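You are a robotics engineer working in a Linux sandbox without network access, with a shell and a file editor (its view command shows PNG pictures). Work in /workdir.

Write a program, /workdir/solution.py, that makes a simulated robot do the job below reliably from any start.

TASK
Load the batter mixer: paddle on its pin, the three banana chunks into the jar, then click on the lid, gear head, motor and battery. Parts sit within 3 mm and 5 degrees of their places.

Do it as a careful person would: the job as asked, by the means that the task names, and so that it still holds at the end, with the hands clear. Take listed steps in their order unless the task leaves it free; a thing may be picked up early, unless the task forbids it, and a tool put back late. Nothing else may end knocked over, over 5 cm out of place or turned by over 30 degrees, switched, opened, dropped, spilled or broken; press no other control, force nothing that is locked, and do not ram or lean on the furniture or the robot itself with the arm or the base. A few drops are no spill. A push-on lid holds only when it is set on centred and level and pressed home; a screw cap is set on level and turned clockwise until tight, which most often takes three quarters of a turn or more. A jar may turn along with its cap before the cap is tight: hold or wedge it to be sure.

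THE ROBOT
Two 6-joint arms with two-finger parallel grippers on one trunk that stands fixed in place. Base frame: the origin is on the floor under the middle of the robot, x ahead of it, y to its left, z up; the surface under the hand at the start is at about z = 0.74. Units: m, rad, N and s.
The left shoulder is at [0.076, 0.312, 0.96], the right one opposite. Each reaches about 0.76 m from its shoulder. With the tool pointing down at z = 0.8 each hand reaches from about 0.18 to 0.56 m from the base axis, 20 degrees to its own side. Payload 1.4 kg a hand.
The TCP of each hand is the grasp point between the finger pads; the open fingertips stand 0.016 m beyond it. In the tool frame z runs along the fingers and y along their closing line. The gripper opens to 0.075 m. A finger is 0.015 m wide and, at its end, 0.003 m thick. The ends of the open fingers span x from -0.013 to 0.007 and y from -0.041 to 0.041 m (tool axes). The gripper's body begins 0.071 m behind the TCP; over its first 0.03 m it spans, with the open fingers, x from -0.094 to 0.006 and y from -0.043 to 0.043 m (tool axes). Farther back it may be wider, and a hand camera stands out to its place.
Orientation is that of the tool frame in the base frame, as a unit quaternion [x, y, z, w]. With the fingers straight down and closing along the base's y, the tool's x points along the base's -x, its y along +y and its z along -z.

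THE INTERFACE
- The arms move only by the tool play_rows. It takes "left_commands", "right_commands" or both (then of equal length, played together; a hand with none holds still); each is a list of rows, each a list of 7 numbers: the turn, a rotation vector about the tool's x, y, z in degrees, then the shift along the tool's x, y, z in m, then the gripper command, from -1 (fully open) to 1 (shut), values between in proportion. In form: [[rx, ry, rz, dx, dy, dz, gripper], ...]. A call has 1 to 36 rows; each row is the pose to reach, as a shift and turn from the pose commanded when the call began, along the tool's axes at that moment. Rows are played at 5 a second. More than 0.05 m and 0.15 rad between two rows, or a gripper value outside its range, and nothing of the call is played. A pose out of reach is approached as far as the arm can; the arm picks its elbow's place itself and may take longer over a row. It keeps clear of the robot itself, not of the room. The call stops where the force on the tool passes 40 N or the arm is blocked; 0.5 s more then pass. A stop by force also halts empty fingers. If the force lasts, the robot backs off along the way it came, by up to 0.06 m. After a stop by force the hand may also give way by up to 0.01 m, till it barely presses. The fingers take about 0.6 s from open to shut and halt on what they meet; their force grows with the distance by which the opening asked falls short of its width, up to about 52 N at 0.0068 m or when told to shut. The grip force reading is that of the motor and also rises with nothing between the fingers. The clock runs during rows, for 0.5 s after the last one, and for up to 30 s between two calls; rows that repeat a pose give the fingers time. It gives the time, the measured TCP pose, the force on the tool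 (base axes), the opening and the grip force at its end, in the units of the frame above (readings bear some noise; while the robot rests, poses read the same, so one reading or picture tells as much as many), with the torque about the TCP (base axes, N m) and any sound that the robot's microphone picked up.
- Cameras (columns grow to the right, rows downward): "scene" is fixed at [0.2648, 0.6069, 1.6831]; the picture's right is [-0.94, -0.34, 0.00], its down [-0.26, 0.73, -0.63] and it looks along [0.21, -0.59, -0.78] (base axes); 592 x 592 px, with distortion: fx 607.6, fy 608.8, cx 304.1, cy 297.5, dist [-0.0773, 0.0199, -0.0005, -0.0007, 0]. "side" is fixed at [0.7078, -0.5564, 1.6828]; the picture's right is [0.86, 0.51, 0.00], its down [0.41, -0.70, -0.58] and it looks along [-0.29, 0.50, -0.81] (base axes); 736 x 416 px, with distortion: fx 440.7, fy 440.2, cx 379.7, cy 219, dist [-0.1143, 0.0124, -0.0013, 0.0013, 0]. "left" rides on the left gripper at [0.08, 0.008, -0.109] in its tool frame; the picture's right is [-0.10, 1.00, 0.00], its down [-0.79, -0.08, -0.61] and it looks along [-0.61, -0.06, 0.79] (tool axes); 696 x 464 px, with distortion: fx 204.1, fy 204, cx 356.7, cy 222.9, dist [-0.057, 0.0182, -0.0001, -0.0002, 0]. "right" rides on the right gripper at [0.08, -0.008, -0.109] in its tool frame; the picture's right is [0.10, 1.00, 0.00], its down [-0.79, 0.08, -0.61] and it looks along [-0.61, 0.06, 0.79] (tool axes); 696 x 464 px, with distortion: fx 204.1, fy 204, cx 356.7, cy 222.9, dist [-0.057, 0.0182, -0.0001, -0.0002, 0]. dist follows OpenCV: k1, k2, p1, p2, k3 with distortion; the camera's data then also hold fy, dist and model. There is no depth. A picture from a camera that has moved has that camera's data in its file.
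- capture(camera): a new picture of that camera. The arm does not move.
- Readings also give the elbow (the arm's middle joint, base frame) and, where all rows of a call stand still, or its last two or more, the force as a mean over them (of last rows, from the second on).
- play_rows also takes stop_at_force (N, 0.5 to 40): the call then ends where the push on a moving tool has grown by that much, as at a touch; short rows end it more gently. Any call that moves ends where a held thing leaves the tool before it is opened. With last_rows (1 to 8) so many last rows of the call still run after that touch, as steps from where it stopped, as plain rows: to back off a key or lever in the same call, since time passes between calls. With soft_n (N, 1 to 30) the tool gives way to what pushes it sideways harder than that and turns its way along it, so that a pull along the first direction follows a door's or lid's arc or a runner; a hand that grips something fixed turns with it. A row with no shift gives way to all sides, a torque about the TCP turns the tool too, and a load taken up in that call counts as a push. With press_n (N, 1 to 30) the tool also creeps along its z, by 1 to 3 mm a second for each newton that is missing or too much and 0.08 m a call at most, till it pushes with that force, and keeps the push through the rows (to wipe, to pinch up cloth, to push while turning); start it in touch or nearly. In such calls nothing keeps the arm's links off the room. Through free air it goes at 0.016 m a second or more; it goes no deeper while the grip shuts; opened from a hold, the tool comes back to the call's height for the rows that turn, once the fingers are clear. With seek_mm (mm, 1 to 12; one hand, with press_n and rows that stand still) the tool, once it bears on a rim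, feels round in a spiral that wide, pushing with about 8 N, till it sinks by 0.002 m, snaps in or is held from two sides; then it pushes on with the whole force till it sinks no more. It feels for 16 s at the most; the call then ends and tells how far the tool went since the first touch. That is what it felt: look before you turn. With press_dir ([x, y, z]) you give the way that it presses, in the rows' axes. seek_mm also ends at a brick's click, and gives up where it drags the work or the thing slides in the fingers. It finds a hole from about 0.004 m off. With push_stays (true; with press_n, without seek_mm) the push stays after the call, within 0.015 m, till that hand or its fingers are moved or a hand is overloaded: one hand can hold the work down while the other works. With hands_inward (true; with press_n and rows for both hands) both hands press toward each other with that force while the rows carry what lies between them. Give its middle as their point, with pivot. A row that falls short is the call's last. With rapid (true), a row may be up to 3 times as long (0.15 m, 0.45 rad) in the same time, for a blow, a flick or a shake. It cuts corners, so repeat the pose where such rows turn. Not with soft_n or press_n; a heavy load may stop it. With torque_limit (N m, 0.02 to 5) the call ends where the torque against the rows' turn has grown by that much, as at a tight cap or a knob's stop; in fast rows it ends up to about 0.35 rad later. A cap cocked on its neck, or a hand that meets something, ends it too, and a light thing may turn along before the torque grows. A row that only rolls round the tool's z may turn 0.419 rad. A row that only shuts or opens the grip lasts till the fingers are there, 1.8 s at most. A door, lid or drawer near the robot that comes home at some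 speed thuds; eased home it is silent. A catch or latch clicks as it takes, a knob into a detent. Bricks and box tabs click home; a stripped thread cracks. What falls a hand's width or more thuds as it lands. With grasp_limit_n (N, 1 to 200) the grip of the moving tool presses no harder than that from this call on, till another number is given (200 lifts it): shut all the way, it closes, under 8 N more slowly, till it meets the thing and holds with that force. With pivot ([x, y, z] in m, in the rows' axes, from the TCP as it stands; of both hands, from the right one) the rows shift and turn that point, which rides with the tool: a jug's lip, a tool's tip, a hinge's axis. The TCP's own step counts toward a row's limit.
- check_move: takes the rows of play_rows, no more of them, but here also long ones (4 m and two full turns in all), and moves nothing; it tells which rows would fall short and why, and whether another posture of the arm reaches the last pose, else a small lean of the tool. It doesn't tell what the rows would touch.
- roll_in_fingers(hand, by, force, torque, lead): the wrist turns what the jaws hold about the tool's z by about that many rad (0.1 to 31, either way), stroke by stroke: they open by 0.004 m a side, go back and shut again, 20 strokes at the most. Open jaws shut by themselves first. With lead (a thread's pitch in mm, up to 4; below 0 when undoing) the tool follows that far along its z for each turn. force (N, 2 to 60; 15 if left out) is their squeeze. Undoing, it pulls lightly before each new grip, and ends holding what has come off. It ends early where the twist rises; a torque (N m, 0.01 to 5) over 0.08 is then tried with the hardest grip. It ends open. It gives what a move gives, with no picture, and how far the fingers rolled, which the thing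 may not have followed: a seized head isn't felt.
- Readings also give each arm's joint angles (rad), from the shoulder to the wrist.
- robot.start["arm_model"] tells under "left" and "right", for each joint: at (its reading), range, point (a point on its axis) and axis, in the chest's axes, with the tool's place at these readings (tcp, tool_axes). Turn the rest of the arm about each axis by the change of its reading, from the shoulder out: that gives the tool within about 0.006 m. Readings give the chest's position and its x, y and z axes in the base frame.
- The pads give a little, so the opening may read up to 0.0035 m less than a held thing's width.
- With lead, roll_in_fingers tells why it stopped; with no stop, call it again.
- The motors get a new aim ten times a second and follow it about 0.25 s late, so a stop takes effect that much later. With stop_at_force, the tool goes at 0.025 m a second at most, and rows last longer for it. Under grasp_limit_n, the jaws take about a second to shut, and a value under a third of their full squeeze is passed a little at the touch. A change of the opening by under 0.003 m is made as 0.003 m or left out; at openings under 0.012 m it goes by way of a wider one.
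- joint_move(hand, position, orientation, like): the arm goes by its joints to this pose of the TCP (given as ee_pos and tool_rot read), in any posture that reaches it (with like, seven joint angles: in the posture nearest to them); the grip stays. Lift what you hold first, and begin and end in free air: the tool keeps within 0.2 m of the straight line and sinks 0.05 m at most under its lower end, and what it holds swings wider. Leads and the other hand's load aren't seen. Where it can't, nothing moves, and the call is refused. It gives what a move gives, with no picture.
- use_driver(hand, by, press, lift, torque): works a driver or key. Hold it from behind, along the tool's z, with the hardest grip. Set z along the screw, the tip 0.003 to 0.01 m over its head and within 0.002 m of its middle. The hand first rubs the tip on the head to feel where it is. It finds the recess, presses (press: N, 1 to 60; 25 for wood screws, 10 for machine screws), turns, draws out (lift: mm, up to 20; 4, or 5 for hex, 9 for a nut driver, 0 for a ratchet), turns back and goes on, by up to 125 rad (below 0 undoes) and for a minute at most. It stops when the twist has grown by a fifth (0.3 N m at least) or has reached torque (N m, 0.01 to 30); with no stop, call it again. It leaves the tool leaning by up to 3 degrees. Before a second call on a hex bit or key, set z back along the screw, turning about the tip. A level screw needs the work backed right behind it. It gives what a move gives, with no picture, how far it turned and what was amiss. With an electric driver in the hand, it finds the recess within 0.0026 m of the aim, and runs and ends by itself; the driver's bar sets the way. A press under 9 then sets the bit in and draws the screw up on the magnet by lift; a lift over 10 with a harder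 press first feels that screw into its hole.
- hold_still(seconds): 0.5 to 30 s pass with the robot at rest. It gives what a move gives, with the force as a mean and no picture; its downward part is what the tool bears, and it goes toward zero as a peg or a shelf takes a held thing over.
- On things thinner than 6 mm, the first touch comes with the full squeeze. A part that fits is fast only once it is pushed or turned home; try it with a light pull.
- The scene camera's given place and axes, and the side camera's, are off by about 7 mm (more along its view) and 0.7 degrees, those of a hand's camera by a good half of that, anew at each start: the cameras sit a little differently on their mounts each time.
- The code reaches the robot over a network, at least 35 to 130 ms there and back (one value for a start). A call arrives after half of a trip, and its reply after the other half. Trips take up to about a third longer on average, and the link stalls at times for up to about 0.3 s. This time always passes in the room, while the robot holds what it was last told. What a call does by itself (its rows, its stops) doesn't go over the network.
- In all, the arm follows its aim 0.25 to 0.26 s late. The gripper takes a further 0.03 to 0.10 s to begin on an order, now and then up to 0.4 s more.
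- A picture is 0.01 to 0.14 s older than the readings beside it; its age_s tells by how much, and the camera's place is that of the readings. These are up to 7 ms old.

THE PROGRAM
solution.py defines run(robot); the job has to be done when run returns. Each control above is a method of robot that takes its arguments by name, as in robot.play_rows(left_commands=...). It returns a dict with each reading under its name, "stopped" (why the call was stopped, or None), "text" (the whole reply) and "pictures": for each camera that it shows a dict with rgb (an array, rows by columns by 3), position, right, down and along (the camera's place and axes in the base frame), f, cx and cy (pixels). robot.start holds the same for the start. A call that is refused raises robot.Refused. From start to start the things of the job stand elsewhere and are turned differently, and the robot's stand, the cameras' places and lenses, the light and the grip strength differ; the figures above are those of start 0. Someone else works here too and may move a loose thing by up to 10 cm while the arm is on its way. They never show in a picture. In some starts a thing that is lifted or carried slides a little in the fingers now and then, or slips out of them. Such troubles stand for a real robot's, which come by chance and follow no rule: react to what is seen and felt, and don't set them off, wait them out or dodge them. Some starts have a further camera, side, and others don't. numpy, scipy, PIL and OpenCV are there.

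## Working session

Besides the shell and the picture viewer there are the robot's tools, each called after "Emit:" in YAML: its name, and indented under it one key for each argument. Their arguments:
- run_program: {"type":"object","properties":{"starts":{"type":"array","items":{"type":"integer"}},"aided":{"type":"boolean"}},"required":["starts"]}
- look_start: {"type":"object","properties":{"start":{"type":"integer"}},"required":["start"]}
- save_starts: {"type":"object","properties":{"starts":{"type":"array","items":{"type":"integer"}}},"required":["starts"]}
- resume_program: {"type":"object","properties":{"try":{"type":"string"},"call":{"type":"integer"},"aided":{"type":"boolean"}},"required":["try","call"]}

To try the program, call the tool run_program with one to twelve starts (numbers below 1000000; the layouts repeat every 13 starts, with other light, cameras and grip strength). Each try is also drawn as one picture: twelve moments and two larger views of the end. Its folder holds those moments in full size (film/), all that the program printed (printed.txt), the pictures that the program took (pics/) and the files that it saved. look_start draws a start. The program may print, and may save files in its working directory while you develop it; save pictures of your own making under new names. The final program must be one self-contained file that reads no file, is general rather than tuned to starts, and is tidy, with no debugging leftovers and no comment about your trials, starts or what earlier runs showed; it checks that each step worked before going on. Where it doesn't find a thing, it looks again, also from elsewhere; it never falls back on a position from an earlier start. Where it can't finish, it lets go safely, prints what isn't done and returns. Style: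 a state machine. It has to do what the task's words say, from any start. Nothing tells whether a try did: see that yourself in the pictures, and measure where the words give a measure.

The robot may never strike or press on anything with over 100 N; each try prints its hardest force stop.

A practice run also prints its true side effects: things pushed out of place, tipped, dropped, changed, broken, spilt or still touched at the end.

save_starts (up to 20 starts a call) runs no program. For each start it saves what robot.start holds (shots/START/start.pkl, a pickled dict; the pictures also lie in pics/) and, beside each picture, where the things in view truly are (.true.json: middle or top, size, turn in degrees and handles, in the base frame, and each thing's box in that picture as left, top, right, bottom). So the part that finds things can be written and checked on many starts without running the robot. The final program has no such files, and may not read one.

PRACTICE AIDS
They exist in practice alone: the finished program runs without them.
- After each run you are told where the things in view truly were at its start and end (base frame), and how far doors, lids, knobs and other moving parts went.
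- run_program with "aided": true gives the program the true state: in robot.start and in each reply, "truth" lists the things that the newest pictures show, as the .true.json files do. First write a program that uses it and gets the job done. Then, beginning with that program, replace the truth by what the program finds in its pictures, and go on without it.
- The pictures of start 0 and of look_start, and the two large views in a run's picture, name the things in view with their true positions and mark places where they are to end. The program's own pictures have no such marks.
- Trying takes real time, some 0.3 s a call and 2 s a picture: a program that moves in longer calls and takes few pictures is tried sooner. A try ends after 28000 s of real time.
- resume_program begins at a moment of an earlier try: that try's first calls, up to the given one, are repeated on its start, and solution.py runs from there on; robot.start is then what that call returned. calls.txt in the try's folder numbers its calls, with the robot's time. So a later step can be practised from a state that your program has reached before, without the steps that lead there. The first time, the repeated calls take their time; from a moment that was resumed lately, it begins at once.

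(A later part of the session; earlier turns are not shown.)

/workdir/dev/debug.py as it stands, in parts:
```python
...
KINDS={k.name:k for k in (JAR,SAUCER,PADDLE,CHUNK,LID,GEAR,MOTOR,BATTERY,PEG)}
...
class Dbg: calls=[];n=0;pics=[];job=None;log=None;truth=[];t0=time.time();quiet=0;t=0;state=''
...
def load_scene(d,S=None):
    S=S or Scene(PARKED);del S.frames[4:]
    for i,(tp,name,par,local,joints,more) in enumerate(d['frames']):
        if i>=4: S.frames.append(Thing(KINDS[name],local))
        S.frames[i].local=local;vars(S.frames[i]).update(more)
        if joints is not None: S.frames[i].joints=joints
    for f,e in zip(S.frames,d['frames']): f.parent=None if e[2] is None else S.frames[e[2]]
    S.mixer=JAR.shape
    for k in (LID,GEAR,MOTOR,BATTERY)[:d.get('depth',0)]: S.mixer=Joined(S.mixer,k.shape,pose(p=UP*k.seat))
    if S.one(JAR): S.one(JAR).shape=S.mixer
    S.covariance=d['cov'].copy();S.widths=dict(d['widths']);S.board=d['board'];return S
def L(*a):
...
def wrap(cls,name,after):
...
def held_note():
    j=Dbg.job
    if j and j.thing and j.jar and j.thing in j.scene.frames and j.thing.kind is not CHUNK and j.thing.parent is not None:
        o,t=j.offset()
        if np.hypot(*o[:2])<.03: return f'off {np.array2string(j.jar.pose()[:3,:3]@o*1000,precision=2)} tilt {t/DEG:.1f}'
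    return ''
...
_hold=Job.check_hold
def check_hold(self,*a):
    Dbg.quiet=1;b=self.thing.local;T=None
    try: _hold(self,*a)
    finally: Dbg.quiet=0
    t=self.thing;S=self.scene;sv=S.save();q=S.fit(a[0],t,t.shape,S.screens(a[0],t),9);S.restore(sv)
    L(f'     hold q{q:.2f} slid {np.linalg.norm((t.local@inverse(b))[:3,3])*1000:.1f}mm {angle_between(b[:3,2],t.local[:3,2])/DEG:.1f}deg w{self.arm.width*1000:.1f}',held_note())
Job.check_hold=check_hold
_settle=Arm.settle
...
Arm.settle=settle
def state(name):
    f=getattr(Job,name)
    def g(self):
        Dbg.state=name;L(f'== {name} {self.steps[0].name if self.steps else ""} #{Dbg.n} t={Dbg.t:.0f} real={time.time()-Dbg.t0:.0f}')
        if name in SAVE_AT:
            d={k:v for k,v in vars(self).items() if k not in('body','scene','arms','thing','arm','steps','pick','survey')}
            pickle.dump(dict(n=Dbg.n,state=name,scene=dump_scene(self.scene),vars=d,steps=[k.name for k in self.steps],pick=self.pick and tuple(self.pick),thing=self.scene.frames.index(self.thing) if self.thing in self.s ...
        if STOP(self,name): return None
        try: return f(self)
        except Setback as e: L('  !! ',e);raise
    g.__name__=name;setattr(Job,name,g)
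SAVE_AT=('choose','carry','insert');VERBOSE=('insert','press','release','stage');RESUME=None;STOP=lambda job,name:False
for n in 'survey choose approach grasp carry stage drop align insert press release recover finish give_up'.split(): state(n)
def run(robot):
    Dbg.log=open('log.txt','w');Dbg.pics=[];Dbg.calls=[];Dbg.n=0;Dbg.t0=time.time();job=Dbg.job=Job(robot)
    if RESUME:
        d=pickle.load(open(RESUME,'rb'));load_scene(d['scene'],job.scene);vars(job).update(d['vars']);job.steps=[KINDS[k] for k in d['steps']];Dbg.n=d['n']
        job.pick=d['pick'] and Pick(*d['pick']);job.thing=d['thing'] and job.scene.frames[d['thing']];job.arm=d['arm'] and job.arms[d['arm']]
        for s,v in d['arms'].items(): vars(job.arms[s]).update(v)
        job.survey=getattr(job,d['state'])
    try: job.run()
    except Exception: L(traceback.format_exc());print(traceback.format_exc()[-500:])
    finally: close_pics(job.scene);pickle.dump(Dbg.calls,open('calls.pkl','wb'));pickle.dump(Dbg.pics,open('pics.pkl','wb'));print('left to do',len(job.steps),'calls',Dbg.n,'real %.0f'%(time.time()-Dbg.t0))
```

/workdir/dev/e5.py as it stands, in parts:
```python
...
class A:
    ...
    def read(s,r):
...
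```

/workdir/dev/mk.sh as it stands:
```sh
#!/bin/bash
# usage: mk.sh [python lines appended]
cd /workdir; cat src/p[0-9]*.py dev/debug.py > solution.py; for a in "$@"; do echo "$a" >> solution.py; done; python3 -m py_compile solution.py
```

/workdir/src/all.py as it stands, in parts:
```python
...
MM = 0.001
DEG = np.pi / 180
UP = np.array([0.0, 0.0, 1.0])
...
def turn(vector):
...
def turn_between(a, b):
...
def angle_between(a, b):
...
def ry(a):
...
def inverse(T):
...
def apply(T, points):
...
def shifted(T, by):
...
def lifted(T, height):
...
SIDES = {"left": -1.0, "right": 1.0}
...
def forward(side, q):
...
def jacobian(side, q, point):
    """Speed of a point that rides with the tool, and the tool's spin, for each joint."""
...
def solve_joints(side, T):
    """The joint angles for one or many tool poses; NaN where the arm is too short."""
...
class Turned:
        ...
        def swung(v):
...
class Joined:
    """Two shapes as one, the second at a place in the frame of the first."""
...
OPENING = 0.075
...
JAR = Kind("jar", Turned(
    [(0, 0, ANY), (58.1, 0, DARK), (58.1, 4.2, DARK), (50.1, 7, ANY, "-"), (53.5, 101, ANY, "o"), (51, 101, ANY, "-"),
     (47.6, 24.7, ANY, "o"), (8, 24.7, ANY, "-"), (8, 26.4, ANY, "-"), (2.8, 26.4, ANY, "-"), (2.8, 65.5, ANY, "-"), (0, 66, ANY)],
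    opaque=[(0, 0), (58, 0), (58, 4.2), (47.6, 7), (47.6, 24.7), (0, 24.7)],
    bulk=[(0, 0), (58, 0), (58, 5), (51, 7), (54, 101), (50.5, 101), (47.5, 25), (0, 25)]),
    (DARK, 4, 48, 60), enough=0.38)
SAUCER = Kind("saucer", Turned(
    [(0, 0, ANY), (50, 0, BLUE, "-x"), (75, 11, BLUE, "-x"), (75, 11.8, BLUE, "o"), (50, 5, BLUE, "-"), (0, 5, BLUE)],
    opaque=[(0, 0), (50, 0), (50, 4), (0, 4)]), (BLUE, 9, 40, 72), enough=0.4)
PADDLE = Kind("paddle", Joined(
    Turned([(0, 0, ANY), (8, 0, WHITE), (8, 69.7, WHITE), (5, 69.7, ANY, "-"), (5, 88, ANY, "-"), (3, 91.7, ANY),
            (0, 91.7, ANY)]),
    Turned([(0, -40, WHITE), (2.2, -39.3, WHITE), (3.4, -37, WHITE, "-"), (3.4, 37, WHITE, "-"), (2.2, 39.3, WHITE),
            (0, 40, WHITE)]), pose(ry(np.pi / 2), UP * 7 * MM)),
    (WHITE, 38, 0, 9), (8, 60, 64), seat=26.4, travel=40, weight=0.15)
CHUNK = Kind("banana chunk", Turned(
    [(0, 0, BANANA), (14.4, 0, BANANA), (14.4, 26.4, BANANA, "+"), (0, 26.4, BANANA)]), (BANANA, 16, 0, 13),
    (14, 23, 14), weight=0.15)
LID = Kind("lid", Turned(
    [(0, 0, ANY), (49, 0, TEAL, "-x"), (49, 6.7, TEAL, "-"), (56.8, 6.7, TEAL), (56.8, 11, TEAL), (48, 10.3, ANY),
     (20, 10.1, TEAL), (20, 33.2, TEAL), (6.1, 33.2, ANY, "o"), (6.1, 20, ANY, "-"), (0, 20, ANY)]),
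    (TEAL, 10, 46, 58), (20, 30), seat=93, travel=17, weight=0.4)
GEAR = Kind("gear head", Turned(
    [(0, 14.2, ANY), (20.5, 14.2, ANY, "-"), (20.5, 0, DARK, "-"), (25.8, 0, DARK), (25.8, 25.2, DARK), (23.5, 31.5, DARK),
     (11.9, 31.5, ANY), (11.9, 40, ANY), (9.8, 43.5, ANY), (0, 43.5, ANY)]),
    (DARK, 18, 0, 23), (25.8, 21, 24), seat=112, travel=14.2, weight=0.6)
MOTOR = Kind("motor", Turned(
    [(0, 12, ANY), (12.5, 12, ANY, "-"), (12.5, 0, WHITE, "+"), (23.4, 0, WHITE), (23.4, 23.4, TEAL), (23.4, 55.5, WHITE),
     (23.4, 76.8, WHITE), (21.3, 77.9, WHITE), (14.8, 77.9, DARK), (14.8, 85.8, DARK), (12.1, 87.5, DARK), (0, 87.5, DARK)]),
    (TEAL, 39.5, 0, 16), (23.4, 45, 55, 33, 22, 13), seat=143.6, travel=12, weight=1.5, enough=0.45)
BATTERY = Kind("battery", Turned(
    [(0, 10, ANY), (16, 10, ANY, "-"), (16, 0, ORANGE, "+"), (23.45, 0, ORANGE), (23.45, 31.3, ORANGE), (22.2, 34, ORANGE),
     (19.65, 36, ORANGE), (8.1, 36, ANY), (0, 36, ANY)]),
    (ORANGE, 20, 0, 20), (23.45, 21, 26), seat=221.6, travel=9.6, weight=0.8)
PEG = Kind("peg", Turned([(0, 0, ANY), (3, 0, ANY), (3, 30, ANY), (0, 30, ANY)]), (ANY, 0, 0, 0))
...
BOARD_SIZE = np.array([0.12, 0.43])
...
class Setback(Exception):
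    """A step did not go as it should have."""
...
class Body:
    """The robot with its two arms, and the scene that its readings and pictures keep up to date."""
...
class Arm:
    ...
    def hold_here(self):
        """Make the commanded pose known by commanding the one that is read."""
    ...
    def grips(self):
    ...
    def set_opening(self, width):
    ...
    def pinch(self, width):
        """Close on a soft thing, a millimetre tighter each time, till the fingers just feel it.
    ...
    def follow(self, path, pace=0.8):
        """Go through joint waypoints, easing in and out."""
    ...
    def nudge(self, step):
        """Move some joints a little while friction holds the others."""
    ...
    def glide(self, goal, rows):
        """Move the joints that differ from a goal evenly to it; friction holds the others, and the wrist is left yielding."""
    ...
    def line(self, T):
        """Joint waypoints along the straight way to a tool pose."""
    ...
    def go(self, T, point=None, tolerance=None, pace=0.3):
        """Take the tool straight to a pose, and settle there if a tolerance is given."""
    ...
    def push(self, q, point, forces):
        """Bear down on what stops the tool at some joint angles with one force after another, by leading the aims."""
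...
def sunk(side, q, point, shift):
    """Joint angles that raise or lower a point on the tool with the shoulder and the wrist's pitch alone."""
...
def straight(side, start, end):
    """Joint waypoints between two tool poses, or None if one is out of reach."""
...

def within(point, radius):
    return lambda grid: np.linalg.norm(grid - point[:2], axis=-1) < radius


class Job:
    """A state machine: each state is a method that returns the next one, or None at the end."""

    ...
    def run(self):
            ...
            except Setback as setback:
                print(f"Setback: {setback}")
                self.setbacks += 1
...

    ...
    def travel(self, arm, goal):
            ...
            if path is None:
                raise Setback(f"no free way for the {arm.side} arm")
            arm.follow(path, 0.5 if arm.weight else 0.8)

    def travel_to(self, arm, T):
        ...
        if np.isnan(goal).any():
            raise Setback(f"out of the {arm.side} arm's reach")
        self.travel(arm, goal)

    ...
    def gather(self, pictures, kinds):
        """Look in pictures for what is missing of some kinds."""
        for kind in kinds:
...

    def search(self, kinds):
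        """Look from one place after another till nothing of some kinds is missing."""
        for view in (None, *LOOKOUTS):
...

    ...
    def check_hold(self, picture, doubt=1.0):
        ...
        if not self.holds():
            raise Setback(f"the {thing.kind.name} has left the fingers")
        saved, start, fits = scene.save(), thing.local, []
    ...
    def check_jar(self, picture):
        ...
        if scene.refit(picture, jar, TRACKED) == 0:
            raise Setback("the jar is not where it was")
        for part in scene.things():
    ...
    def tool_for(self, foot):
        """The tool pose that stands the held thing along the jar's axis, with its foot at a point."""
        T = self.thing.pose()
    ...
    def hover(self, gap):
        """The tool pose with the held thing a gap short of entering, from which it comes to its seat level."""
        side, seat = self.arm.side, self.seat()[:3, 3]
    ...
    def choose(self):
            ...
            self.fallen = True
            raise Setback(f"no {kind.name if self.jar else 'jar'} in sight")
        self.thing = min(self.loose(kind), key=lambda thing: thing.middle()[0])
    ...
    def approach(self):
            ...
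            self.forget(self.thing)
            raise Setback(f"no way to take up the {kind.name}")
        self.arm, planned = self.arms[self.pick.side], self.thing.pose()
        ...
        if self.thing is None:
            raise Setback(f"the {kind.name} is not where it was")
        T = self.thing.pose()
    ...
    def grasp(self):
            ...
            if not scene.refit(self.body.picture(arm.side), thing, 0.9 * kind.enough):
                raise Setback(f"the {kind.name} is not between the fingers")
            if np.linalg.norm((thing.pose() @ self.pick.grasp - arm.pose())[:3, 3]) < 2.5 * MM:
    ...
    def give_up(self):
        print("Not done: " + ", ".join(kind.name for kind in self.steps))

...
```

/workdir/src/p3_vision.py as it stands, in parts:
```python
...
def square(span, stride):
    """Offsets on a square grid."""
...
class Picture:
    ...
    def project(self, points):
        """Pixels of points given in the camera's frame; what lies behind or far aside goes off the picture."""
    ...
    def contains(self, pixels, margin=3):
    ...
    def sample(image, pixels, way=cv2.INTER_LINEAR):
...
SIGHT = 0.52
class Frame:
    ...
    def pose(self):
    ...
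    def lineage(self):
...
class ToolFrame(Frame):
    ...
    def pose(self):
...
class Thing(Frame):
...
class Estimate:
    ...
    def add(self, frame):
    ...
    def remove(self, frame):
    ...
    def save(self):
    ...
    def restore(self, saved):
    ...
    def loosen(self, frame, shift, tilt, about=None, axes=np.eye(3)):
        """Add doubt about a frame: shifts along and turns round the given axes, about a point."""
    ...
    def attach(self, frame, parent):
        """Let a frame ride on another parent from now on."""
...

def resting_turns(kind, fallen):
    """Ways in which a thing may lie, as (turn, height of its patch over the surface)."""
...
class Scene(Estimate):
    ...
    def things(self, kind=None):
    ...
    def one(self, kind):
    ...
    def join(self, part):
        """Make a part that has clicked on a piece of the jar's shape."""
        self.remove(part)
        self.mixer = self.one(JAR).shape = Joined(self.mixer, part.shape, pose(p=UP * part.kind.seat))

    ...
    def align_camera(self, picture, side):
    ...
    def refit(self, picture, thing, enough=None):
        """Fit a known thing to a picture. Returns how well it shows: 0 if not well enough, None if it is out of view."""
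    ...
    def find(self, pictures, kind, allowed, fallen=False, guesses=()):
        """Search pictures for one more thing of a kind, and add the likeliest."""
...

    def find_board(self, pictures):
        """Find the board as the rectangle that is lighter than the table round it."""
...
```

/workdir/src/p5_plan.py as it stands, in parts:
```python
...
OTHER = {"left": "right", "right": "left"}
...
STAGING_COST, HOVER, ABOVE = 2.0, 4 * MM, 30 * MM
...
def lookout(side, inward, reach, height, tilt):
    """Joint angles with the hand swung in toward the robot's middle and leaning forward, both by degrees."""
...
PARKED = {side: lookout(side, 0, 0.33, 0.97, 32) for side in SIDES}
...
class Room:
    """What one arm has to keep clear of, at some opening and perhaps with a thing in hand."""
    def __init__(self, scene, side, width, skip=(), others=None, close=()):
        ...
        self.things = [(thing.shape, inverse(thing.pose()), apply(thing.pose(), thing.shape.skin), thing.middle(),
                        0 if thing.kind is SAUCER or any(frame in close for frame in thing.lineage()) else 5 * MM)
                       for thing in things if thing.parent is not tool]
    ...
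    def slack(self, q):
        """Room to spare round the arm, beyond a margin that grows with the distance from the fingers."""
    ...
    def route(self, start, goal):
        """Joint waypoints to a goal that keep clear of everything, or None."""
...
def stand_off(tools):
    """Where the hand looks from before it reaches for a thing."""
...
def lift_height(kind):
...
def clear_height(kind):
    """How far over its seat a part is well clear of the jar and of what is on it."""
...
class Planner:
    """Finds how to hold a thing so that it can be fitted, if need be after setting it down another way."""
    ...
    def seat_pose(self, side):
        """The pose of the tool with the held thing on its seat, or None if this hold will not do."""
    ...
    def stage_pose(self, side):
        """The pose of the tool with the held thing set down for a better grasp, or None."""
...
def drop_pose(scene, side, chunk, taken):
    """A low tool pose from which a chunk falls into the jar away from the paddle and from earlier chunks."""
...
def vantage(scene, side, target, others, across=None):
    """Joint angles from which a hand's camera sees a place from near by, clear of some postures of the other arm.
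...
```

```bash
cd /workdir && cat > src/p6_task.py <<'E'


# ---------------------------------------------------------------- the job

STEPS = (PADDLE, CHUNK, CHUNK, CHUNK, LID, GEAR, MOTOR, BATTERY)
SEARCH_ORDER = (JAR, LID, MOTOR, BATTERY, GEAR, SAUCER, PADDLE, CHUNK)
LOOKOUTS = ((30, 0.36, 0.96, 32), (-22, 0.36, 0.96, 30), (5, 0.45, 0.95, 25), (0, 0.27, 1.0, 0), (45, 0.27, 1.0, 5),
            (-40, 0.27, 1.0, 5))
TRACKED, NEAR = 0.3, 0.33
PRESSES, HELD_PRESS = (6, 11, 16, 20, 24, 28, 33), 14
JAR_INSIDE = np.array([(x, y, 42 * MM) for x, y in square(46 * MM, 3 * MM) if np.hypot(x, y) < 46 * MM])
MOST_SETBACKS, MOST_APPROACHES = 8, 16


class Job:
    """A state machine: each state is a method that returns the next one, or None at the end."""

    def __init__(self, robot):
        self.body = Body(robot)
        self.scene, self.arms = self.body.scene, self.body.arms
        self.arm = self.arms["left"]
        self.steps, self.drops, self.fallen, self.phantoms = list(STEPS), [], set(), []
        self.thing = self.pick = self.origin = self.home = None
        self.setbacks = self.approaches = self.regrips = 0

    def run(self):
        state = self.survey
        while state:
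            try:
                state = state()
            except Setback as setback:
                print(f"Setback: {setback}")
                self.setbacks += 1
                state = None if state == self.give_up else self.recover if self.setbacks <= MOST_SETBACKS else self.give_up

    # ------------------------------------------------------------ getting about

    @property
    def helper(self):
        return self.arms[OTHER[self.arm.side]]

    def travel(self, arm, goal):
        if abs(goal - arm.joints).max() > 2 * DEG:
            path = Room(self.scene, arm.side, arm.width).route(arm.joints, goal)
            if path is None:
                raise Setback(f"no free way for the {arm.side} arm")
            arm.follow(path, 0.5 if arm.weight else 0.8)

    def travel_to(self, arm, T):
        goal = solve_joints(arm.side, T)
        if np.isnan(goal).any():
            raise Setback(f"out of the {arm.side} arm's reach")
        self.travel(arm, goal)

    def park(self, *arms):
        for arm in arms:
            self.travel(arm, PARKED[arm.side])

    def back_off(self):
        self.arm.go(stand_off(self.arm.pose()), pace=0.4)

    def get_clear(self):
        """Draw the hand out of where it is: straight up with a load, else backward and up."""
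        arm, T = self.arm, self.arm.pose()
        room = Room(self.scene, arm.side, arm.width)
        way = UP * 60 * MM if self.holds() else (stand_off(T) - T)[:3, 3]
        paths = [straight(arm.side, T, shifted(T, share * way)) for share in (0, 0.4, 0.7, 1, 1.4, 1.8)]
        paths = [path for path in paths if path is not None]
        if paths:
            arm.follow(max(paths, key=lambda path: min(room.slack(path[-1]), 12 * MM)), 0.2)

    # ------------------------------------------------------------ finding things

    @property
    def jar(self):
        return self.scene.one(JAR)

    def loose(self, *kinds):
        return [thing for thing in self.scene.things() if thing.parent is None and thing.kind in kinds]

    def missing(self):
        wanted = self.steps + [JAR]
        return [kind for kind in SEARCH_ORDER if len(self.scene.things(kind)) < wanted.count(kind)]

    def both_pictures(self):
        return [self.body.picture(arm.side) for arm in (self.arm, self.helper)]

    def look(self, side, but=None):
        """Take a picture, place the camera by the things at rest in it, and follow up those that have been moved."""
        picture = self.body.picture(side)
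        eye = picture.frame.pose()[:3, 3]
        for thing in self.loose(*SEARCH_ORDER):
            distance = np.linalg.norm(thing.middle() - eye)
            if thing is not but and distance < SIGHT and self.scene.refit(picture, thing) == 0 and distance < NEAR:
                self.scene.find_again([picture], thing)
        return picture

    def may_lie(self, kind):
        """A test of the places where a kind of thing is to be looked for."""
        board, saucer = self.scene.board, self.scene.one(SAUCER)

        def allowed(grid):
            free = grid[..., 0] < 0.72 if board is None else (grid - board[:2, 3]) @ board[:2, 0] < BOARD_SIZE[0] + 25 * MM
            if kind is CHUNK and saucer and kind not in self.fallen:
                free = within(saucer.middle(), 70 * MM)(grid)
            for phantom in self.phantoms:
                free = free & ~(within(phantom.middle(), 25 * MM)(grid) & (phantom.kind is kind))
            return free

        return allowed

    def gather(self, pictures, kinds):
        """Look in pictures for what is missing of some kinds."""
        for kind in kinds:
            while kind in self.missing() or (kind is SAUCER and CHUNK in self.missing() and not self.scene.one(SAUCER)):
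                thing = self.scene.find(pictures, kind, self.may_lie(kind), kind in self.fallen)
                if thing is None:
                    break
                for picture in pictures:
                    self.scene.refit(picture, thing)

    def search(self, kinds):
        """Look from one place after another till nothing of some kinds is missing."""
        for view in (None, *LOOKOUTS):
            for side, arm in self.arms.items():
                if not set(kinds) & set(self.missing()):
                    return
                goal = PARKED[side] if view is None else lookout(side, *view)
                self.park(self.arms[OTHER[side]])
                if Room(self.scene, side, OPENING).slack(goal) > 10 * MM:
                    self.travel(arm, goal)
                    self.gather([self.look(side)], SEARCH_ORDER)

    # ------------------------------------------------------------ checks

    def holds(self):
        return bool(self.thing) and self.thing.parent is self.arm.tool and self.arm.grips()

    def check_hold(self, picture, doubt=1.0):
        """Measure how the thing lies in the fingers, where it may have slid or swung. Returns whether it shows."""
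        scene, thing, T = self.scene, self.thing, self.arm.pose()
        if not self.holds():
            raise Setback(f"the {thing.kind.name} has left the fingers")
        saved, start, fits = scene.save(), thing.local, []
        for swing, spread in ((0, doubt), (0, 4), (15, 3), (-15, 3), (30, 3), (-30, 3), (50, 4), (-50, 4)):
            thing.local = pose(ry(swing * DEG)) @ start
            scene.loosen(thing, spread * np.array([1.5, 0.3, 1.5]) * MM, spread * np.array([1, 2, 1]) * DEG, T[:3, 3], T[:3, :3])
            fits.append(((scene.refit(picture, thing, TRACKED) or 0) * (1 if fits else 1.2), scene.save()))
            scene.restore(saved)
            if fits[0][0] > 0.8:
                break
        quality, best = max(fits, key=lambda each: each[0])
        if quality:
            scene.restore(best)
        return quality > 0

    def check_jar(self, pictures):
        """Make sure of the jar's place. Returns how far it is from where it was thought to be."""
        before = self.jar.pose()
        self.scene.loosen(self.jar, [1.5 * MM, 1.5 * MM, 0], 0)
        fits = [self.scene.refit(picture, self.jar, TRACKED) for picture in pictures]
        if max(fit or 0 for fit in fits) < JAR.enough and not self.scene.find_again(pictures, self.jar) and not any(fits):
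            raise Setback("the jar is not where it was")
        return np.linalg.norm((self.jar.pose() - before)[:3, 3])

    def measure(self, doubt=0.3):
        """Both cameras measure the held thing against the jar. Returns how far the jar has moved."""
        pictures = self.both_pictures()
        seen = self.check_hold(pictures[0], doubt)
        moved = self.check_jar(pictures)
        if not (self.scene.refit(pictures[1], self.thing, TRACKED) or seen):
            raise Setback(f"the {self.thing.kind.name} does not show between the fingers")
        return moved

    def jar_contents(self, picture):
        """The brightness with which the inside of the jar shows, point by point."""
        pixels = picture.project(apply(inverse(picture.frame.pose()) @ self.jar.pose(), JAR_INSIDE))
        return np.log(picture.sample(picture.smooth, pixels[None])[0, :, :2].mean(axis=1) + 6) * picture.contains(pixels)

    def seat(self):
        return self.jar.pose() @ pose(p=UP * self.thing.kind.seat)

    def offset(self):
        """How far the thing's foot is beside and above its seat, and its tilt."""
        T = inverse(self.seat()) @ self.thing.pose()
        return np.hypot(*T[:2, 3]), T[2, 3], angle_between(T[:3, 2], UP)

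    # ------------------------------------------------------------ handling

    def tool_for(self, foot):
        """The tool pose that stands the held thing along the jar's axis, with its foot at a point."""
        T = self.thing.pose()
        return pose(turn_between(T[:3, 2], self.jar.pose()[:3, 2]) @ T[:3, :3], foot) @ inverse(self.thing.local)

    def hover(self, gap):
        """The tool pose with the held thing a gap short of entering, from which it comes to its seat level."""
        side, seat = self.arm.side, self.seat()[:3, 3]
        q = sunk(side, self.arm.line(self.tool_for(seat))[-1], seat, UP * self.thing.kind.travel)
        q[1] += gap / jacobian(side, q, seat)[2, 1]
        return forward(side, q)

    def close_on(self, thing):
        """Shut the fingers on a thing, which lines its axis up between them."""
        arm, width = self.arm, 2 * thing.kind.grip_radius
        if thing.kind is CHUNK:
            arm.pinch(width - 1 * MM)
        else:
            arm.set_opening(0)
        if not (arm.grips() and -7 * MM < arm.width - width < 9 * MM):
            arm.set_opening(self.pick.opening)
            raise Setback(f"the fingers missed the {thing.kind.name}")
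        self.scene.attach(thing, arm.tool)
        axis = thing.local[:3, 2]
        crossing = thing.local[:3, 3] - axis * (thing.local[:3, 3] @ axis)
        if arm.width < width + 1 * MM:
            thing.local = pose(turn_between(axis, axis * [1, 0, 1]), crossing * [1, 0, 1]) @ shifted(thing.local, -crossing)

    def let_go(self, opening):
        self.arm.weight = 0
        self.scene.attach(self.thing, None)
        self.arm.set_opening(opening)

    def set_down(self):
        """Set the held thing down on a free place, or else where it was taken from."""
        arm, thing = self.arm, self.thing
        goal = Planner(self.scene, thing).stage_pose(arm.side) if self.jar else None
        place = self.origin if goal is None else goal @ thing.local
        self.travel_to(arm, lifted(place @ inverse(thing.local), lift_height(thing.kind)))
        self.check_hold(self.look(arm.side))
        T = thing.pose()
        goal = pose(turn_between(T[:3, 2], place[:3, 2]) @ T[:3, :3], place[:3, 3]) @ inverse(thing.local)
        arm.go(lifted(goal, 8 * MM), tolerance=1.5 * MM)
        self.home = sunk(arm.side, arm.joints, thing.middle(), -UP * 11 * MM)
        arm.glide(self.home, 6)
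        arm.weight = 0
        arm.push(self.home, thing.middle(), [0.5, 0.5])
        self.let_go(OPENING)
        self.back_off()

    def next_step(self):
        self.steps.pop(0)
        self.thing = None
        self.setbacks = self.approaches = self.regrips = 0
        return self.choose

    # ------------------------------------------------------------ states

    def survey(self):
        for side, arm in self.arms.items():
            arm.hold_here()
            arm.follow([PARKED[side]])
        pictures = [self.body.picture(side) for side in SIDES]
        for side, picture in zip(SIDES, pictures):
            self.scene.align_camera(picture, side)
        self.gather(pictures, [JAR, SAUCER])
        self.scene.find_board(pictures)
        self.gather(pictures, SEARCH_ORDER)
        self.search(SEARCH_ORDER)
        return self.choose

    def choose(self):
        if not self.steps:
            return self.finish
        kind = self.steps[0]
        if not (self.jar and self.loose(kind)):
            self.search([JAR, kind])
        if not (self.jar and self.loose(kind)):
            self.fallen.add(kind)
            self.phantoms = []
            raise Setback(f"no {kind.name if self.jar else 'jar'} in sight")
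        self.thing = min(self.loose(kind), key=lambda thing: thing.middle()[0])
        return self.approach

    def approach(self):
        scene, thing, kind = self.scene, self.thing, self.thing.kind
        self.approaches += 1
        self.pick = Planner(scene, thing).pick()
        if self.pick is None or self.approaches > MOST_APPROACHES:
            scene.remove(thing)
            raise Setback(f"no way to take up the {kind.name}")
        self.arm, planned, middle = self.arms[self.pick.side], thing.pose(), thing.middle()
        self.park(self.helper)
        self.arm.set_opening(self.pick.opening)
        self.travel_to(self.arm, stand_off(planned @ self.pick.grasp))
        self.thing = scene.find_again([self.look(self.arm.side, thing)], thing, kind in self.fallen)
        if self.thing is None:
            scene.remove(thing)
            self.phantoms.append(thing)
            raise Setback(f"the {kind.name} is not where it was")
        if np.linalg.norm(self.thing.middle() - middle) > 12 * MM or angle_between(self.thing.pose()[:3, 2], planned[:3, 2]) > 12 * DEG:
            return self.approach
        pick = Planner(scene, self.thing).pick(self.arm.side, planned @ self.pick.grasp)
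        if pick is None or pick.cost > self.pick.cost + 1:
            return self.approach
        self.pick = pick
        return self.grasp

    def grasp(self):
        scene, arm, thing, kind = self.scene, self.arm, self.thing, self.thing.kind
        for _ in range(3):
            arm.go(thing.pose() @ self.pick.grasp, tolerance=1 * MM)
            scene.loosen(thing, [1.5 * MM, 1.5 * MM, 0], 0.3 * DEG, thing.middle())
            if not scene.refit(self.body.picture(arm.side), thing, 0.9 * kind.enough):
                raise Setback(f"the {kind.name} is not between the fingers")
            if np.linalg.norm((thing.pose() @ self.pick.grasp - arm.pose())[:3, 3]) < 2.5 * MM:
                break
        self.origin = thing.pose()
        if kind is PADDLE and self.origin[2, 2] > 0.9 and not scene.one(PEG):
            scene.add(Thing(PEG, self.origin))
        self.close_on(thing)
        arm.weight = kind.weight
        arm.go(lifted(arm.pose(), lift_height(kind)))
        self.check_hold(self.body.picture(arm.side))
        return self.carry

    def carry(self):
        if self.thing.kind is CHUNK:
            return self.drop
        goal = None if self.pick.staged else Planner(self.scene, self.thing).seat_pose(self.arm.side)
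        if goal is None:
            return self.stage
        self.travel_to(self.arm, lifted(goal, clear_height(self.thing.kind)))
        return self.align

    def stage(self):
        self.set_down()
        return self.approach

    def drop(self):
        scene, arm, chunk = self.scene, self.arm, self.thing
        goal = drop_pose(scene, arm.side, chunk, self.drops)
        if goal is None:
            return self.stage
        place = inverse(self.jar.pose()) @ goal @ chunk.local
        self.travel_to(arm, lifted(goal, 65 * MM))
        pictures = self.both_pictures()
        self.check_hold(pictures[0])
        if self.check_jar(pictures) > 10 * MM:
            return self.drop
        before, goal = self.jar_contents(pictures[1]), self.jar.pose() @ place @ inverse(chunk.local)
        arm.go(lifted(goal, 35 * MM), tolerance=1.5 * MM)
        arm.go(goal, tolerance=1.5 * MM)
        self.drops.append(apply(inverse(self.jar.pose()), chunk.middle()))
        self.let_go(2 * CHUNK.grip_radius + 8 * MM)
        scene.remove(chunk)
        arm.go(lifted(goal, 65 * MM))
        change = self.jar_contents(self.body.picture(self.helper.side)) - before
        if np.mean(abs(change - np.median(change)) > 0.1) < 0.0:
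            return self.account
        return self.next_step()

    def account(self):
        """A chunk went into the jar's mouth but does not show inside: it counts only if it lies nowhere else."""
        self.fallen.add(CHUNK)
        self.search([CHUNK])
        return self.next_step() if CHUNK in self.missing() else self.choose

    def align(self):
        scene, arm, kind = self.scene, self.arm, self.thing.kind
        pictures = self.both_pictures()
        self.check_hold(pictures[0])
        if self.check_jar(pictures) > 15 * MM or self.offset()[2] > 12 * DEG:
            self.park(self.helper)
            return self.carry
        entry = apply(self.seat(), UP * kind.travel)
        postures = [arm.line(self.tool_for(foot))[-1] for foot in (entry, self.seat()[:3, 3])] + [arm.joints]
        view = vantage(scene, self.helper.side, entry, postures, entry - pictures[0].frame.pose()[:3, 3])
        if view is not None:
            self.helper.set_opening(OPENING)
            self.travel(self.helper, view)
        foot = apply(self.seat(), UP * (clear_height(kind) - 5 * MM))
        arm.go(self.tool_for(foot), foot, 1.5 * MM)
        for attempt in range(8):
            goal = self.hover(HOVER + (3 * MM if attempt == 0 else 0))
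            wanted, T = goal @ self.thing.local, self.thing.pose()
            way_down, miss = jacobian(arm.side, arm.joints, T[:3, 3])[:3, 1], (T - wanted)[:3, 3]
            miss -= way_down * miss[2] / way_down[2]
            if attempt > 1 and np.linalg.norm(miss) < 0.8 * MM and angle_between(T[:3, 2], wanted[:3, 2]) < 1.5 * DEG:
                break
            arm.go(goal, wanted[:3, 3], 0.5 * MM if attempt else 1 * MM)
            if self.measure() > 15 * MM:
                raise Setback("the jar has been moved")
        return self.insert

    def insert(self):
        arm, kind = self.arm, self.thing.kind
        self.body.clicks = 0
        for _ in range(6):
            to_go = self.offset()[1] - kind.travel + 2.5 * MM
            if to_go < 0.5 * MM:
                break
            arm.nudge(np.eye(6)[1] * min(to_go, 5 * MM) / 0.5)
        height = self.offset()[1]
        self.home = sunk(arm.side, arm.joints, self.thing.pose()[:3, 3], -UP * height)
        arm.glide(self.home, 2 + int(abs(height) / (2.5 * MM)))
        arm.push(self.home, self.seat()[:3, 3], [1, 1])
        self.measure()
        aside, height, _ = self.offset()
        if aside > (1.8 * MM if height > kind.travel - 3 * MM else 4 * MM):
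            raise Setback(f"the {kind.name} did not go in")
        return self.press

    def press(self):
        arm, kind, point = self.arm, self.thing.kind, self.seat()[:3, 3]
        for force in (3,) if kind is PADDLE else PRESSES:
            arm.push(self.home, point, [force - 2, force, force, force, min(force, HELD_PRESS), min(force, HELD_PRESS)])
            if self.body.clicks:
                break
        arm.weight = 0
        arm.push(self.home, point, min(force, HELD_PRESS) * np.array([0.7, 0.4, 0.2, 0.1, 0.04, 0.04]))
        if self.body.clicks:
            return self.release
        self.measure(1)
        if kind is PADDLE and self.offset()[1] < kind.travel / 2:
            return self.release
        if kind is not PADDLE and self.regrips < 2 and self.offset()[1] < kind.travel:
            return self.regrip
        arm.weight, self.regrips = kind.weight, 0
        raise Setback(f"the {kind.name} did not go home")

    def regrip(self):
        """Let a part that has not clicked settle flat on its seat, and take hold of it anew."""
        arm, thing = self.arm, self.thing
        self.regrips += 1
        goal = self.tool_for(self.seat()[:3, 3] + UP * self.offset()[1])
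        self.let_go(thing.kind.opening)
        arm.go(goal, tolerance=0.7 * MM)
        self.scene.loosen(thing, 1.5 * MM, 3 * DEG)
        for picture in self.both_pictures():
            self.scene.refit(picture, thing, TRACKED)
        self.close_on(thing)
        self.measure(1)
        return self.insert

    def release(self):
        scene, thing = self.scene, self.thing
        self.let_go(thing.kind.opening)
        self.back_off()
        pictures = self.both_pictures()
        scene.loosen(thing, 1.5 * MM, 1 * DEG)
        seen = [scene.refit(picture, thing, TRACKED) for picture in pictures]
        self.check_jar(pictures)
        aside, height, _ = self.offset()
        if not (self.body.clicks or (any(seen) and np.hypot(aside, height) < 6 * MM)):
            raise Setback(f"the {thing.kind.name} does not sit in its place")
        scene.join(thing)
        self.park(self.helper, self.arm)
        return self.next_step()

    def recover(self):
        """Get clear of whatever went wrong, and look everything over again."""
        scene, arm, thing, in_jar = self.scene, self.arm, self.thing, False
        if scene.board is None:
            return self.survey
        if thing in scene.things() and thing.parent is arm.tool and not self.holds():
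            in_jar = thing.kind is CHUNK and self.jar and within(self.jar.middle(), JAR.shape.radius)(thing.middle()[:2])
            self.fallen.add(thing.kind)
            scene.remove(thing)
            arm.weight = 0
        self.get_clear()
        self.park(self.helper, arm)
        pictures = self.both_pictures()
        for each in self.loose(*SEARCH_ORDER):
            fits = [scene.refit(picture, each) for picture in pictures
                    if np.linalg.norm(each.middle() - picture.frame.pose()[:3, 3]) < SIGHT]
            if 0 in fits and not any(fits) and not scene.find_again(pictures, each):
                scene.remove(each)
        self.gather(pictures, SEARCH_ORDER)
        if in_jar:
            return self.account
        self.search(SEARCH_ORDER)
        if not self.holds():
            return self.choose
        self.check_hold(self.body.picture(arm.side))
        return self.stage if self.setbacks % 3 == 0 or not self.jar else self.carry

    def finish(self):
        self.park(self.helper, self.arm)
        self.check_jar(self.both_pictures())
        print("The mixer is loaded and put together.")

    def give_up(self):
        print("Not done: " + (", ".join(kind.name for kind in self.steps) or "the last look at the mixer"))
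        self.get_clear()
        if self.holds():
            self.set_down()
        self.park(self.helper, self.arm)


def run(robot):
    Job(robot).run()
E
python3 - <<'E'
def sub(f,a,b,n=1):
    s=open(f).read();assert a in s,(f,a);open(f,'w').write(s.replace(a,b) if n==0 else s.replace(a,b,n))
f='src/p3_vision.py'
sub(f,'''def resting_turns(''','''def within(point, radius):
    return lambda grid: np.linalg.norm(grid - point[:2], axis=-1) < radius


def resting_turns(''')
sub(f,'''        """Make a part that has clicked on a piece of the jar's shape."""
        self.remove(part)
        self.mixer = self.one(JAR).shape = Joined(self.mixer, part.shape, pose(p=UP * part.kind.seat))''','''        """Make a fitted part a piece of the jar's shape; of the paddle only the shaft, as it is free to turn."""
        self.remove(part)
        shape = part.shape.first if part.kind is PADDLE else part.shape
        self.mixer = self.one(JAR).shape = Joined(self.mixer, shape, pose(p=UP * part.kind.seat))''')
sub(f,'''    def find_board(self, pictures):''','''    def find_again(self, pictures, thing, fallen=False):
        """Look for a thing anew where it was, then round there. What is found takes its place; else all stays as it is."""
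        saved, T, middle = self.save(), thing.pose(), thing.middle()
        self.remove(thing)
        found = (self.find(pictures, thing.kind, within(middle, 30 * MM), fallen, [T])
                 or self.find(pictures, thing.kind, within(middle, 130 * MM), fallen))
        if not found:
            self.restore(saved)
        return found

    def find_board(self, pictures):''')
sub('src/p5_plan.py','0 if thing.kind is SAUCER or any(frame in close for frame in thing.lineage()) else','0 if thing.kind is SAUCER or thing in close else')
f='dev/debug.py'
sub(f,"for k in (LID,GEAR,MOTOR,BATTERY)[:d.get('depth',0)]: S.mixer=Joined(S.mixer,k.shape,pose(p=UP*k.seat))","for k in (PADDLE,LID,GEAR,MOTOR,BATTERY)[:d.get('depth',0)]: S.mixer=Joined(S.mixer,k.shape.first if k is PADDLE else k.shape,pose(p=UP*k.seat))")
sub(f,"        o,t=j.offset()\n","        o=(inverse(j.seat())@j.thing.pose())[:3,3];t=j.offset()[2]\n")
sub(f,"    try: _hold(self,*a)\n","    try: res=_hold(self,*a)\n")
sub(f,"w{self.arm.width*1000:.1f}',held_note())\n","w{self.arm.width*1000:.1f}',held_note());return res\n")
sub(f,"drop align insert press release","drop account align insert press regrip release")
sub(f,"if k not in('body','scene','arms','thing','arm','steps','pick','survey')}","if k not in('body','scene','arms','thing','arm','steps','pick','survey','fallen','phantoms')}")
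sub(f,"steps=[k.name for k in self.steps],","steps=[k.name for k in self.steps],fallen=[k.name for k in self.fallen],")
sub(f,"Dbg.n=d['n']\n","Dbg.n=d['n'];job.fallen={KINDS[k] for k in d.get('fallen',())}\n")
sub(f,"SAVE_AT=('choose','carry','insert')","SAVE_AT=('choose','carry','insert','recover','stage')")
sub(f,"def state(name):","""def on_contents(s,r,p):
    if getattr(Dbg,'cont',None) is not None and Dbg.job.thing not in s.scene.frames:
        c=r-Dbg.cont;c=abs(c-np.median(c));L('     contents',[round(float(np.mean(c>t)),3) for t in (.05,.1,.15,.2)],'in view',round(np.mean(r>0),2))
    Dbg.cont=r
wrap(Job,'jar_contents',on_contents)
def state(name):""")
E
dev/mk.sh
```

```text
(no output)
```

Emit:
run_program:
  starts: [2,3,4]
  aided: true

```text
start 2: the program ran to its end; ended at 649 s after 389 calls; force stops 0; side effects: none; picture: runs/029_start2/film.png
truly, at the start (base frame, m): mixer jar middle [0.567, -0.097, 0.804], turned 83.0 degrees; mixing paddle middle [0.494, 0.166, 0.8], turned -14.0 degrees; banana chunk middle [0.491, 0.322, 0.772], turned -89.0 degrees; banana chunk middle [0.487, 0.263, 0.772], turned -39.0 degrees; banana chunk middle [0.541, 0.289, 0.772], turned 11.0 degrees; splash lid middle [0.591, -0.313, 0.771], turned -175.0 degrees; gear head middle [0.448, -0.267, 0.776], turned 14.0 degrees; motor unit middle [0.574, 0.101, 0.777], turned 130.0 degrees; battery pack middle [0.57, -0.439, 0.772], turned -109.0 degrees; banana saucer middle [0.507, 0.292, 0.76], turned -89.0 degrees
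truly, at the end (base frame, m): mixer jar middle [0.567, -0.097, 0.804], turned 83.0 degrees; mixing paddle middle [0.332, -0.139, 0.748], turned 33.0 degrees; banana chunk middle [0.491, 0.322, 0.772], turned -89.0 degrees; banana chunk middle [0.487, 0.263, 0.772], turned -39.0 degrees; banana chunk middle [0.541, 0.289, 0.772], turned 11.0 degrees; splash lid middle [0.591, -0.313, 0.771], turned -175.0 degrees; gear head middle [0.448, -0.267, 0.776], turned 14.0 degrees; motor unit middle [0.574, 0.101, 0.778], turned 110.0 degrees; battery pack middle [0.57, -0.439, 0.772], turned -109.0 degrees; banana saucer middle [0.507, 0.292, 0.76], turned -89.0 degrees; mixer board middle [0.528, -0.033, 0.762], turned -89.0 degrees
Setback: the paddle did not go in
Setback: the paddle did not go in
Setback: the paddle did not go in
Setback: the paddle is not where it was
Setback: the paddle is not where it was
Setback: the paddle is not between the fingers
Setback: the paddle is not where it was
Setback: the paddle is not where it was
Setback: the paddle is not where it was
Not done: paddle, banana chunk, banana chunk, banana chunk, lid, gear head, motor, battery
left to do 8 calls 389 real 971

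start 3: the program ran to its end; ended at 489 s after 251 calls; force stops 0; side effects: none; picture: runs/029_start3/film.png
truly, at the start (base frame, m): mixer jar middle [0.505, 0.12, 0.804], turned -42.0 degrees; mixing paddle middle [0.486, 0.298, 0.8], turned -14.0 degrees; banana chunk middle [0.484, 0.454, 0.772], turned -89.0 degrees; banana chunk middle [0.48, 0.395, 0.772], turned -39.0 degrees; banana chunk middle [0.533, 0.421, 0.772], turned 11.0 degrees; splash lid middle [0.467, -0.186, 0.771], turned -89.0 degrees; gear head middle [0.586, -0.147, 0.776], turned 66.0 degrees; motor unit middle [0.532, -0.067, 0.777], turned -89.0 degrees; battery pack middle [0.581, -0.345, 0.767], turned 107.0 degrees; banana saucer middle [0.499, 0.423, 0.76], turned -89.0 degrees
truly, at the end (base frame, m): mixer jar middle [0.505, 0.12, 0.804], turned -42.0 degrees; mixing paddle middle [0.305, 0.324, 0.748], turned -28.0 degrees; banana chunk middle [0.484, 0.454, 0.772], turned -89.0 degrees; banana chunk middle [0.48, 0.395, 0.772], turned -39.0 degrees; banana chunk middle [0.533, 0.421, 0.772], turned 11.0 degrees; splash lid middle [0.467, -0.186, 0.771], turned -89.0 degrees; gear head middle [0.586, -0.147, 0.776], turned 66.0 degrees; motor unit middle [0.528, -0.068, 0.778], turned -176.0 degrees; battery pack middle [0.581, -0.345, 0.767], turned 107.0 degrees; banana saucer middle [0.499, 0.423, 0.76], turned -89.0 degrees; mixer board middle [0.518, 0.099, 0.762], turned -89.0 degrees
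Setback: the left arm cannot reach along its way
Setback: the left arm cannot reach along its way
Setback: the left arm cannot reach along its way
Setback: the paddle is not where it was
Setback: the paddle is not where it was
Setback: no paddle in sight
Setback: the paddle is not where it was
Setback: the paddle is not where it was
Setback: the paddle is not where it was
Not done: paddle, banana chunk, banana chunk, banana chunk, lid, gear head, motor, battery
left to do 8 calls 251 real 688

start 4: the program ran to its end; ended at 589 s after 338 calls; force stops 0; side effects: none; picture: runs/029_start4/film.png
truly, at the start (base frame, m): mixer jar middle [0.566, -0.007, 0.804], turned -28.0 degrees; mixing paddle middle [0.487, 0.202, 0.8], turned -15.0 degrees; banana chunk middle [0.487, 0.358, 0.772], turned -90.0 degrees; banana chunk middle [0.482, 0.299, 0.772], turned -40.0 degrees; banana chunk middle [0.536, 0.324, 0.772], turned 10.0 degrees; splash lid middle [0.446, -0.173, 0.771], turned -13.0 degrees; gear head middle [0.443, -0.394, 0.776], turned -90.0 degrees; motor unit middle [0.623, -0.178, 0.777], turned 139.0 degrees; battery pack middle [0.61, -0.37, 0.772], turned -1.0 degrees; mixer board middle [0.518, 0.002, 0.762], turned -90.0 degrees; banana saucer middle [0.502, 0.327, 0.76], turned -90.0 degrees
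truly, at the end (base frame, m): mixer jar middle [0.566, -0.007, 0.804], turned -28.0 degrees; mixing paddle middle [0.567, -0.007, 0.827], turned -27.0 degrees; banana chunk middle [0.487, 0.358, 0.772], turned -90.0 degrees; banana chunk middle [0.482, 0.299, 0.772], turned -40.0 degrees; banana chunk middle [0.536, 0.324, 0.772], turned 10.0 degrees; splash lid middle [0.446, -0.173, 0.771], turned -13.0 degrees; gear head middle [0.443, -0.394, 0.776], turned -90.0 degrees; motor unit middle [0.623, -0.178, 0.777], turned 139.0 degrees; battery pack middle [0.61, -0.37, 0.772], turned -1.0 degrees; banana saucer middle [0.502, 0.327, 0.76], turned -90.0 degrees; mixer board middle [0.518, 0.002, 0.762], turned -90.0 degrees
Setback: the paddle did not go in
Setback: the paddle does not sit in its place
Setback: the paddle is not where it was
Setback: the paddle is not where it was
Setback: the paddle is not where it was
Setback: no way to take up the paddle
Setback: no paddle in sight
Setback: the paddle is not where it was
Setback: the paddle is not where it was
Not done: paddle, banana chunk, banana chunk, banana chunk, lid, gear head, motor, battery
left to do 8 calls 338 real 847
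```

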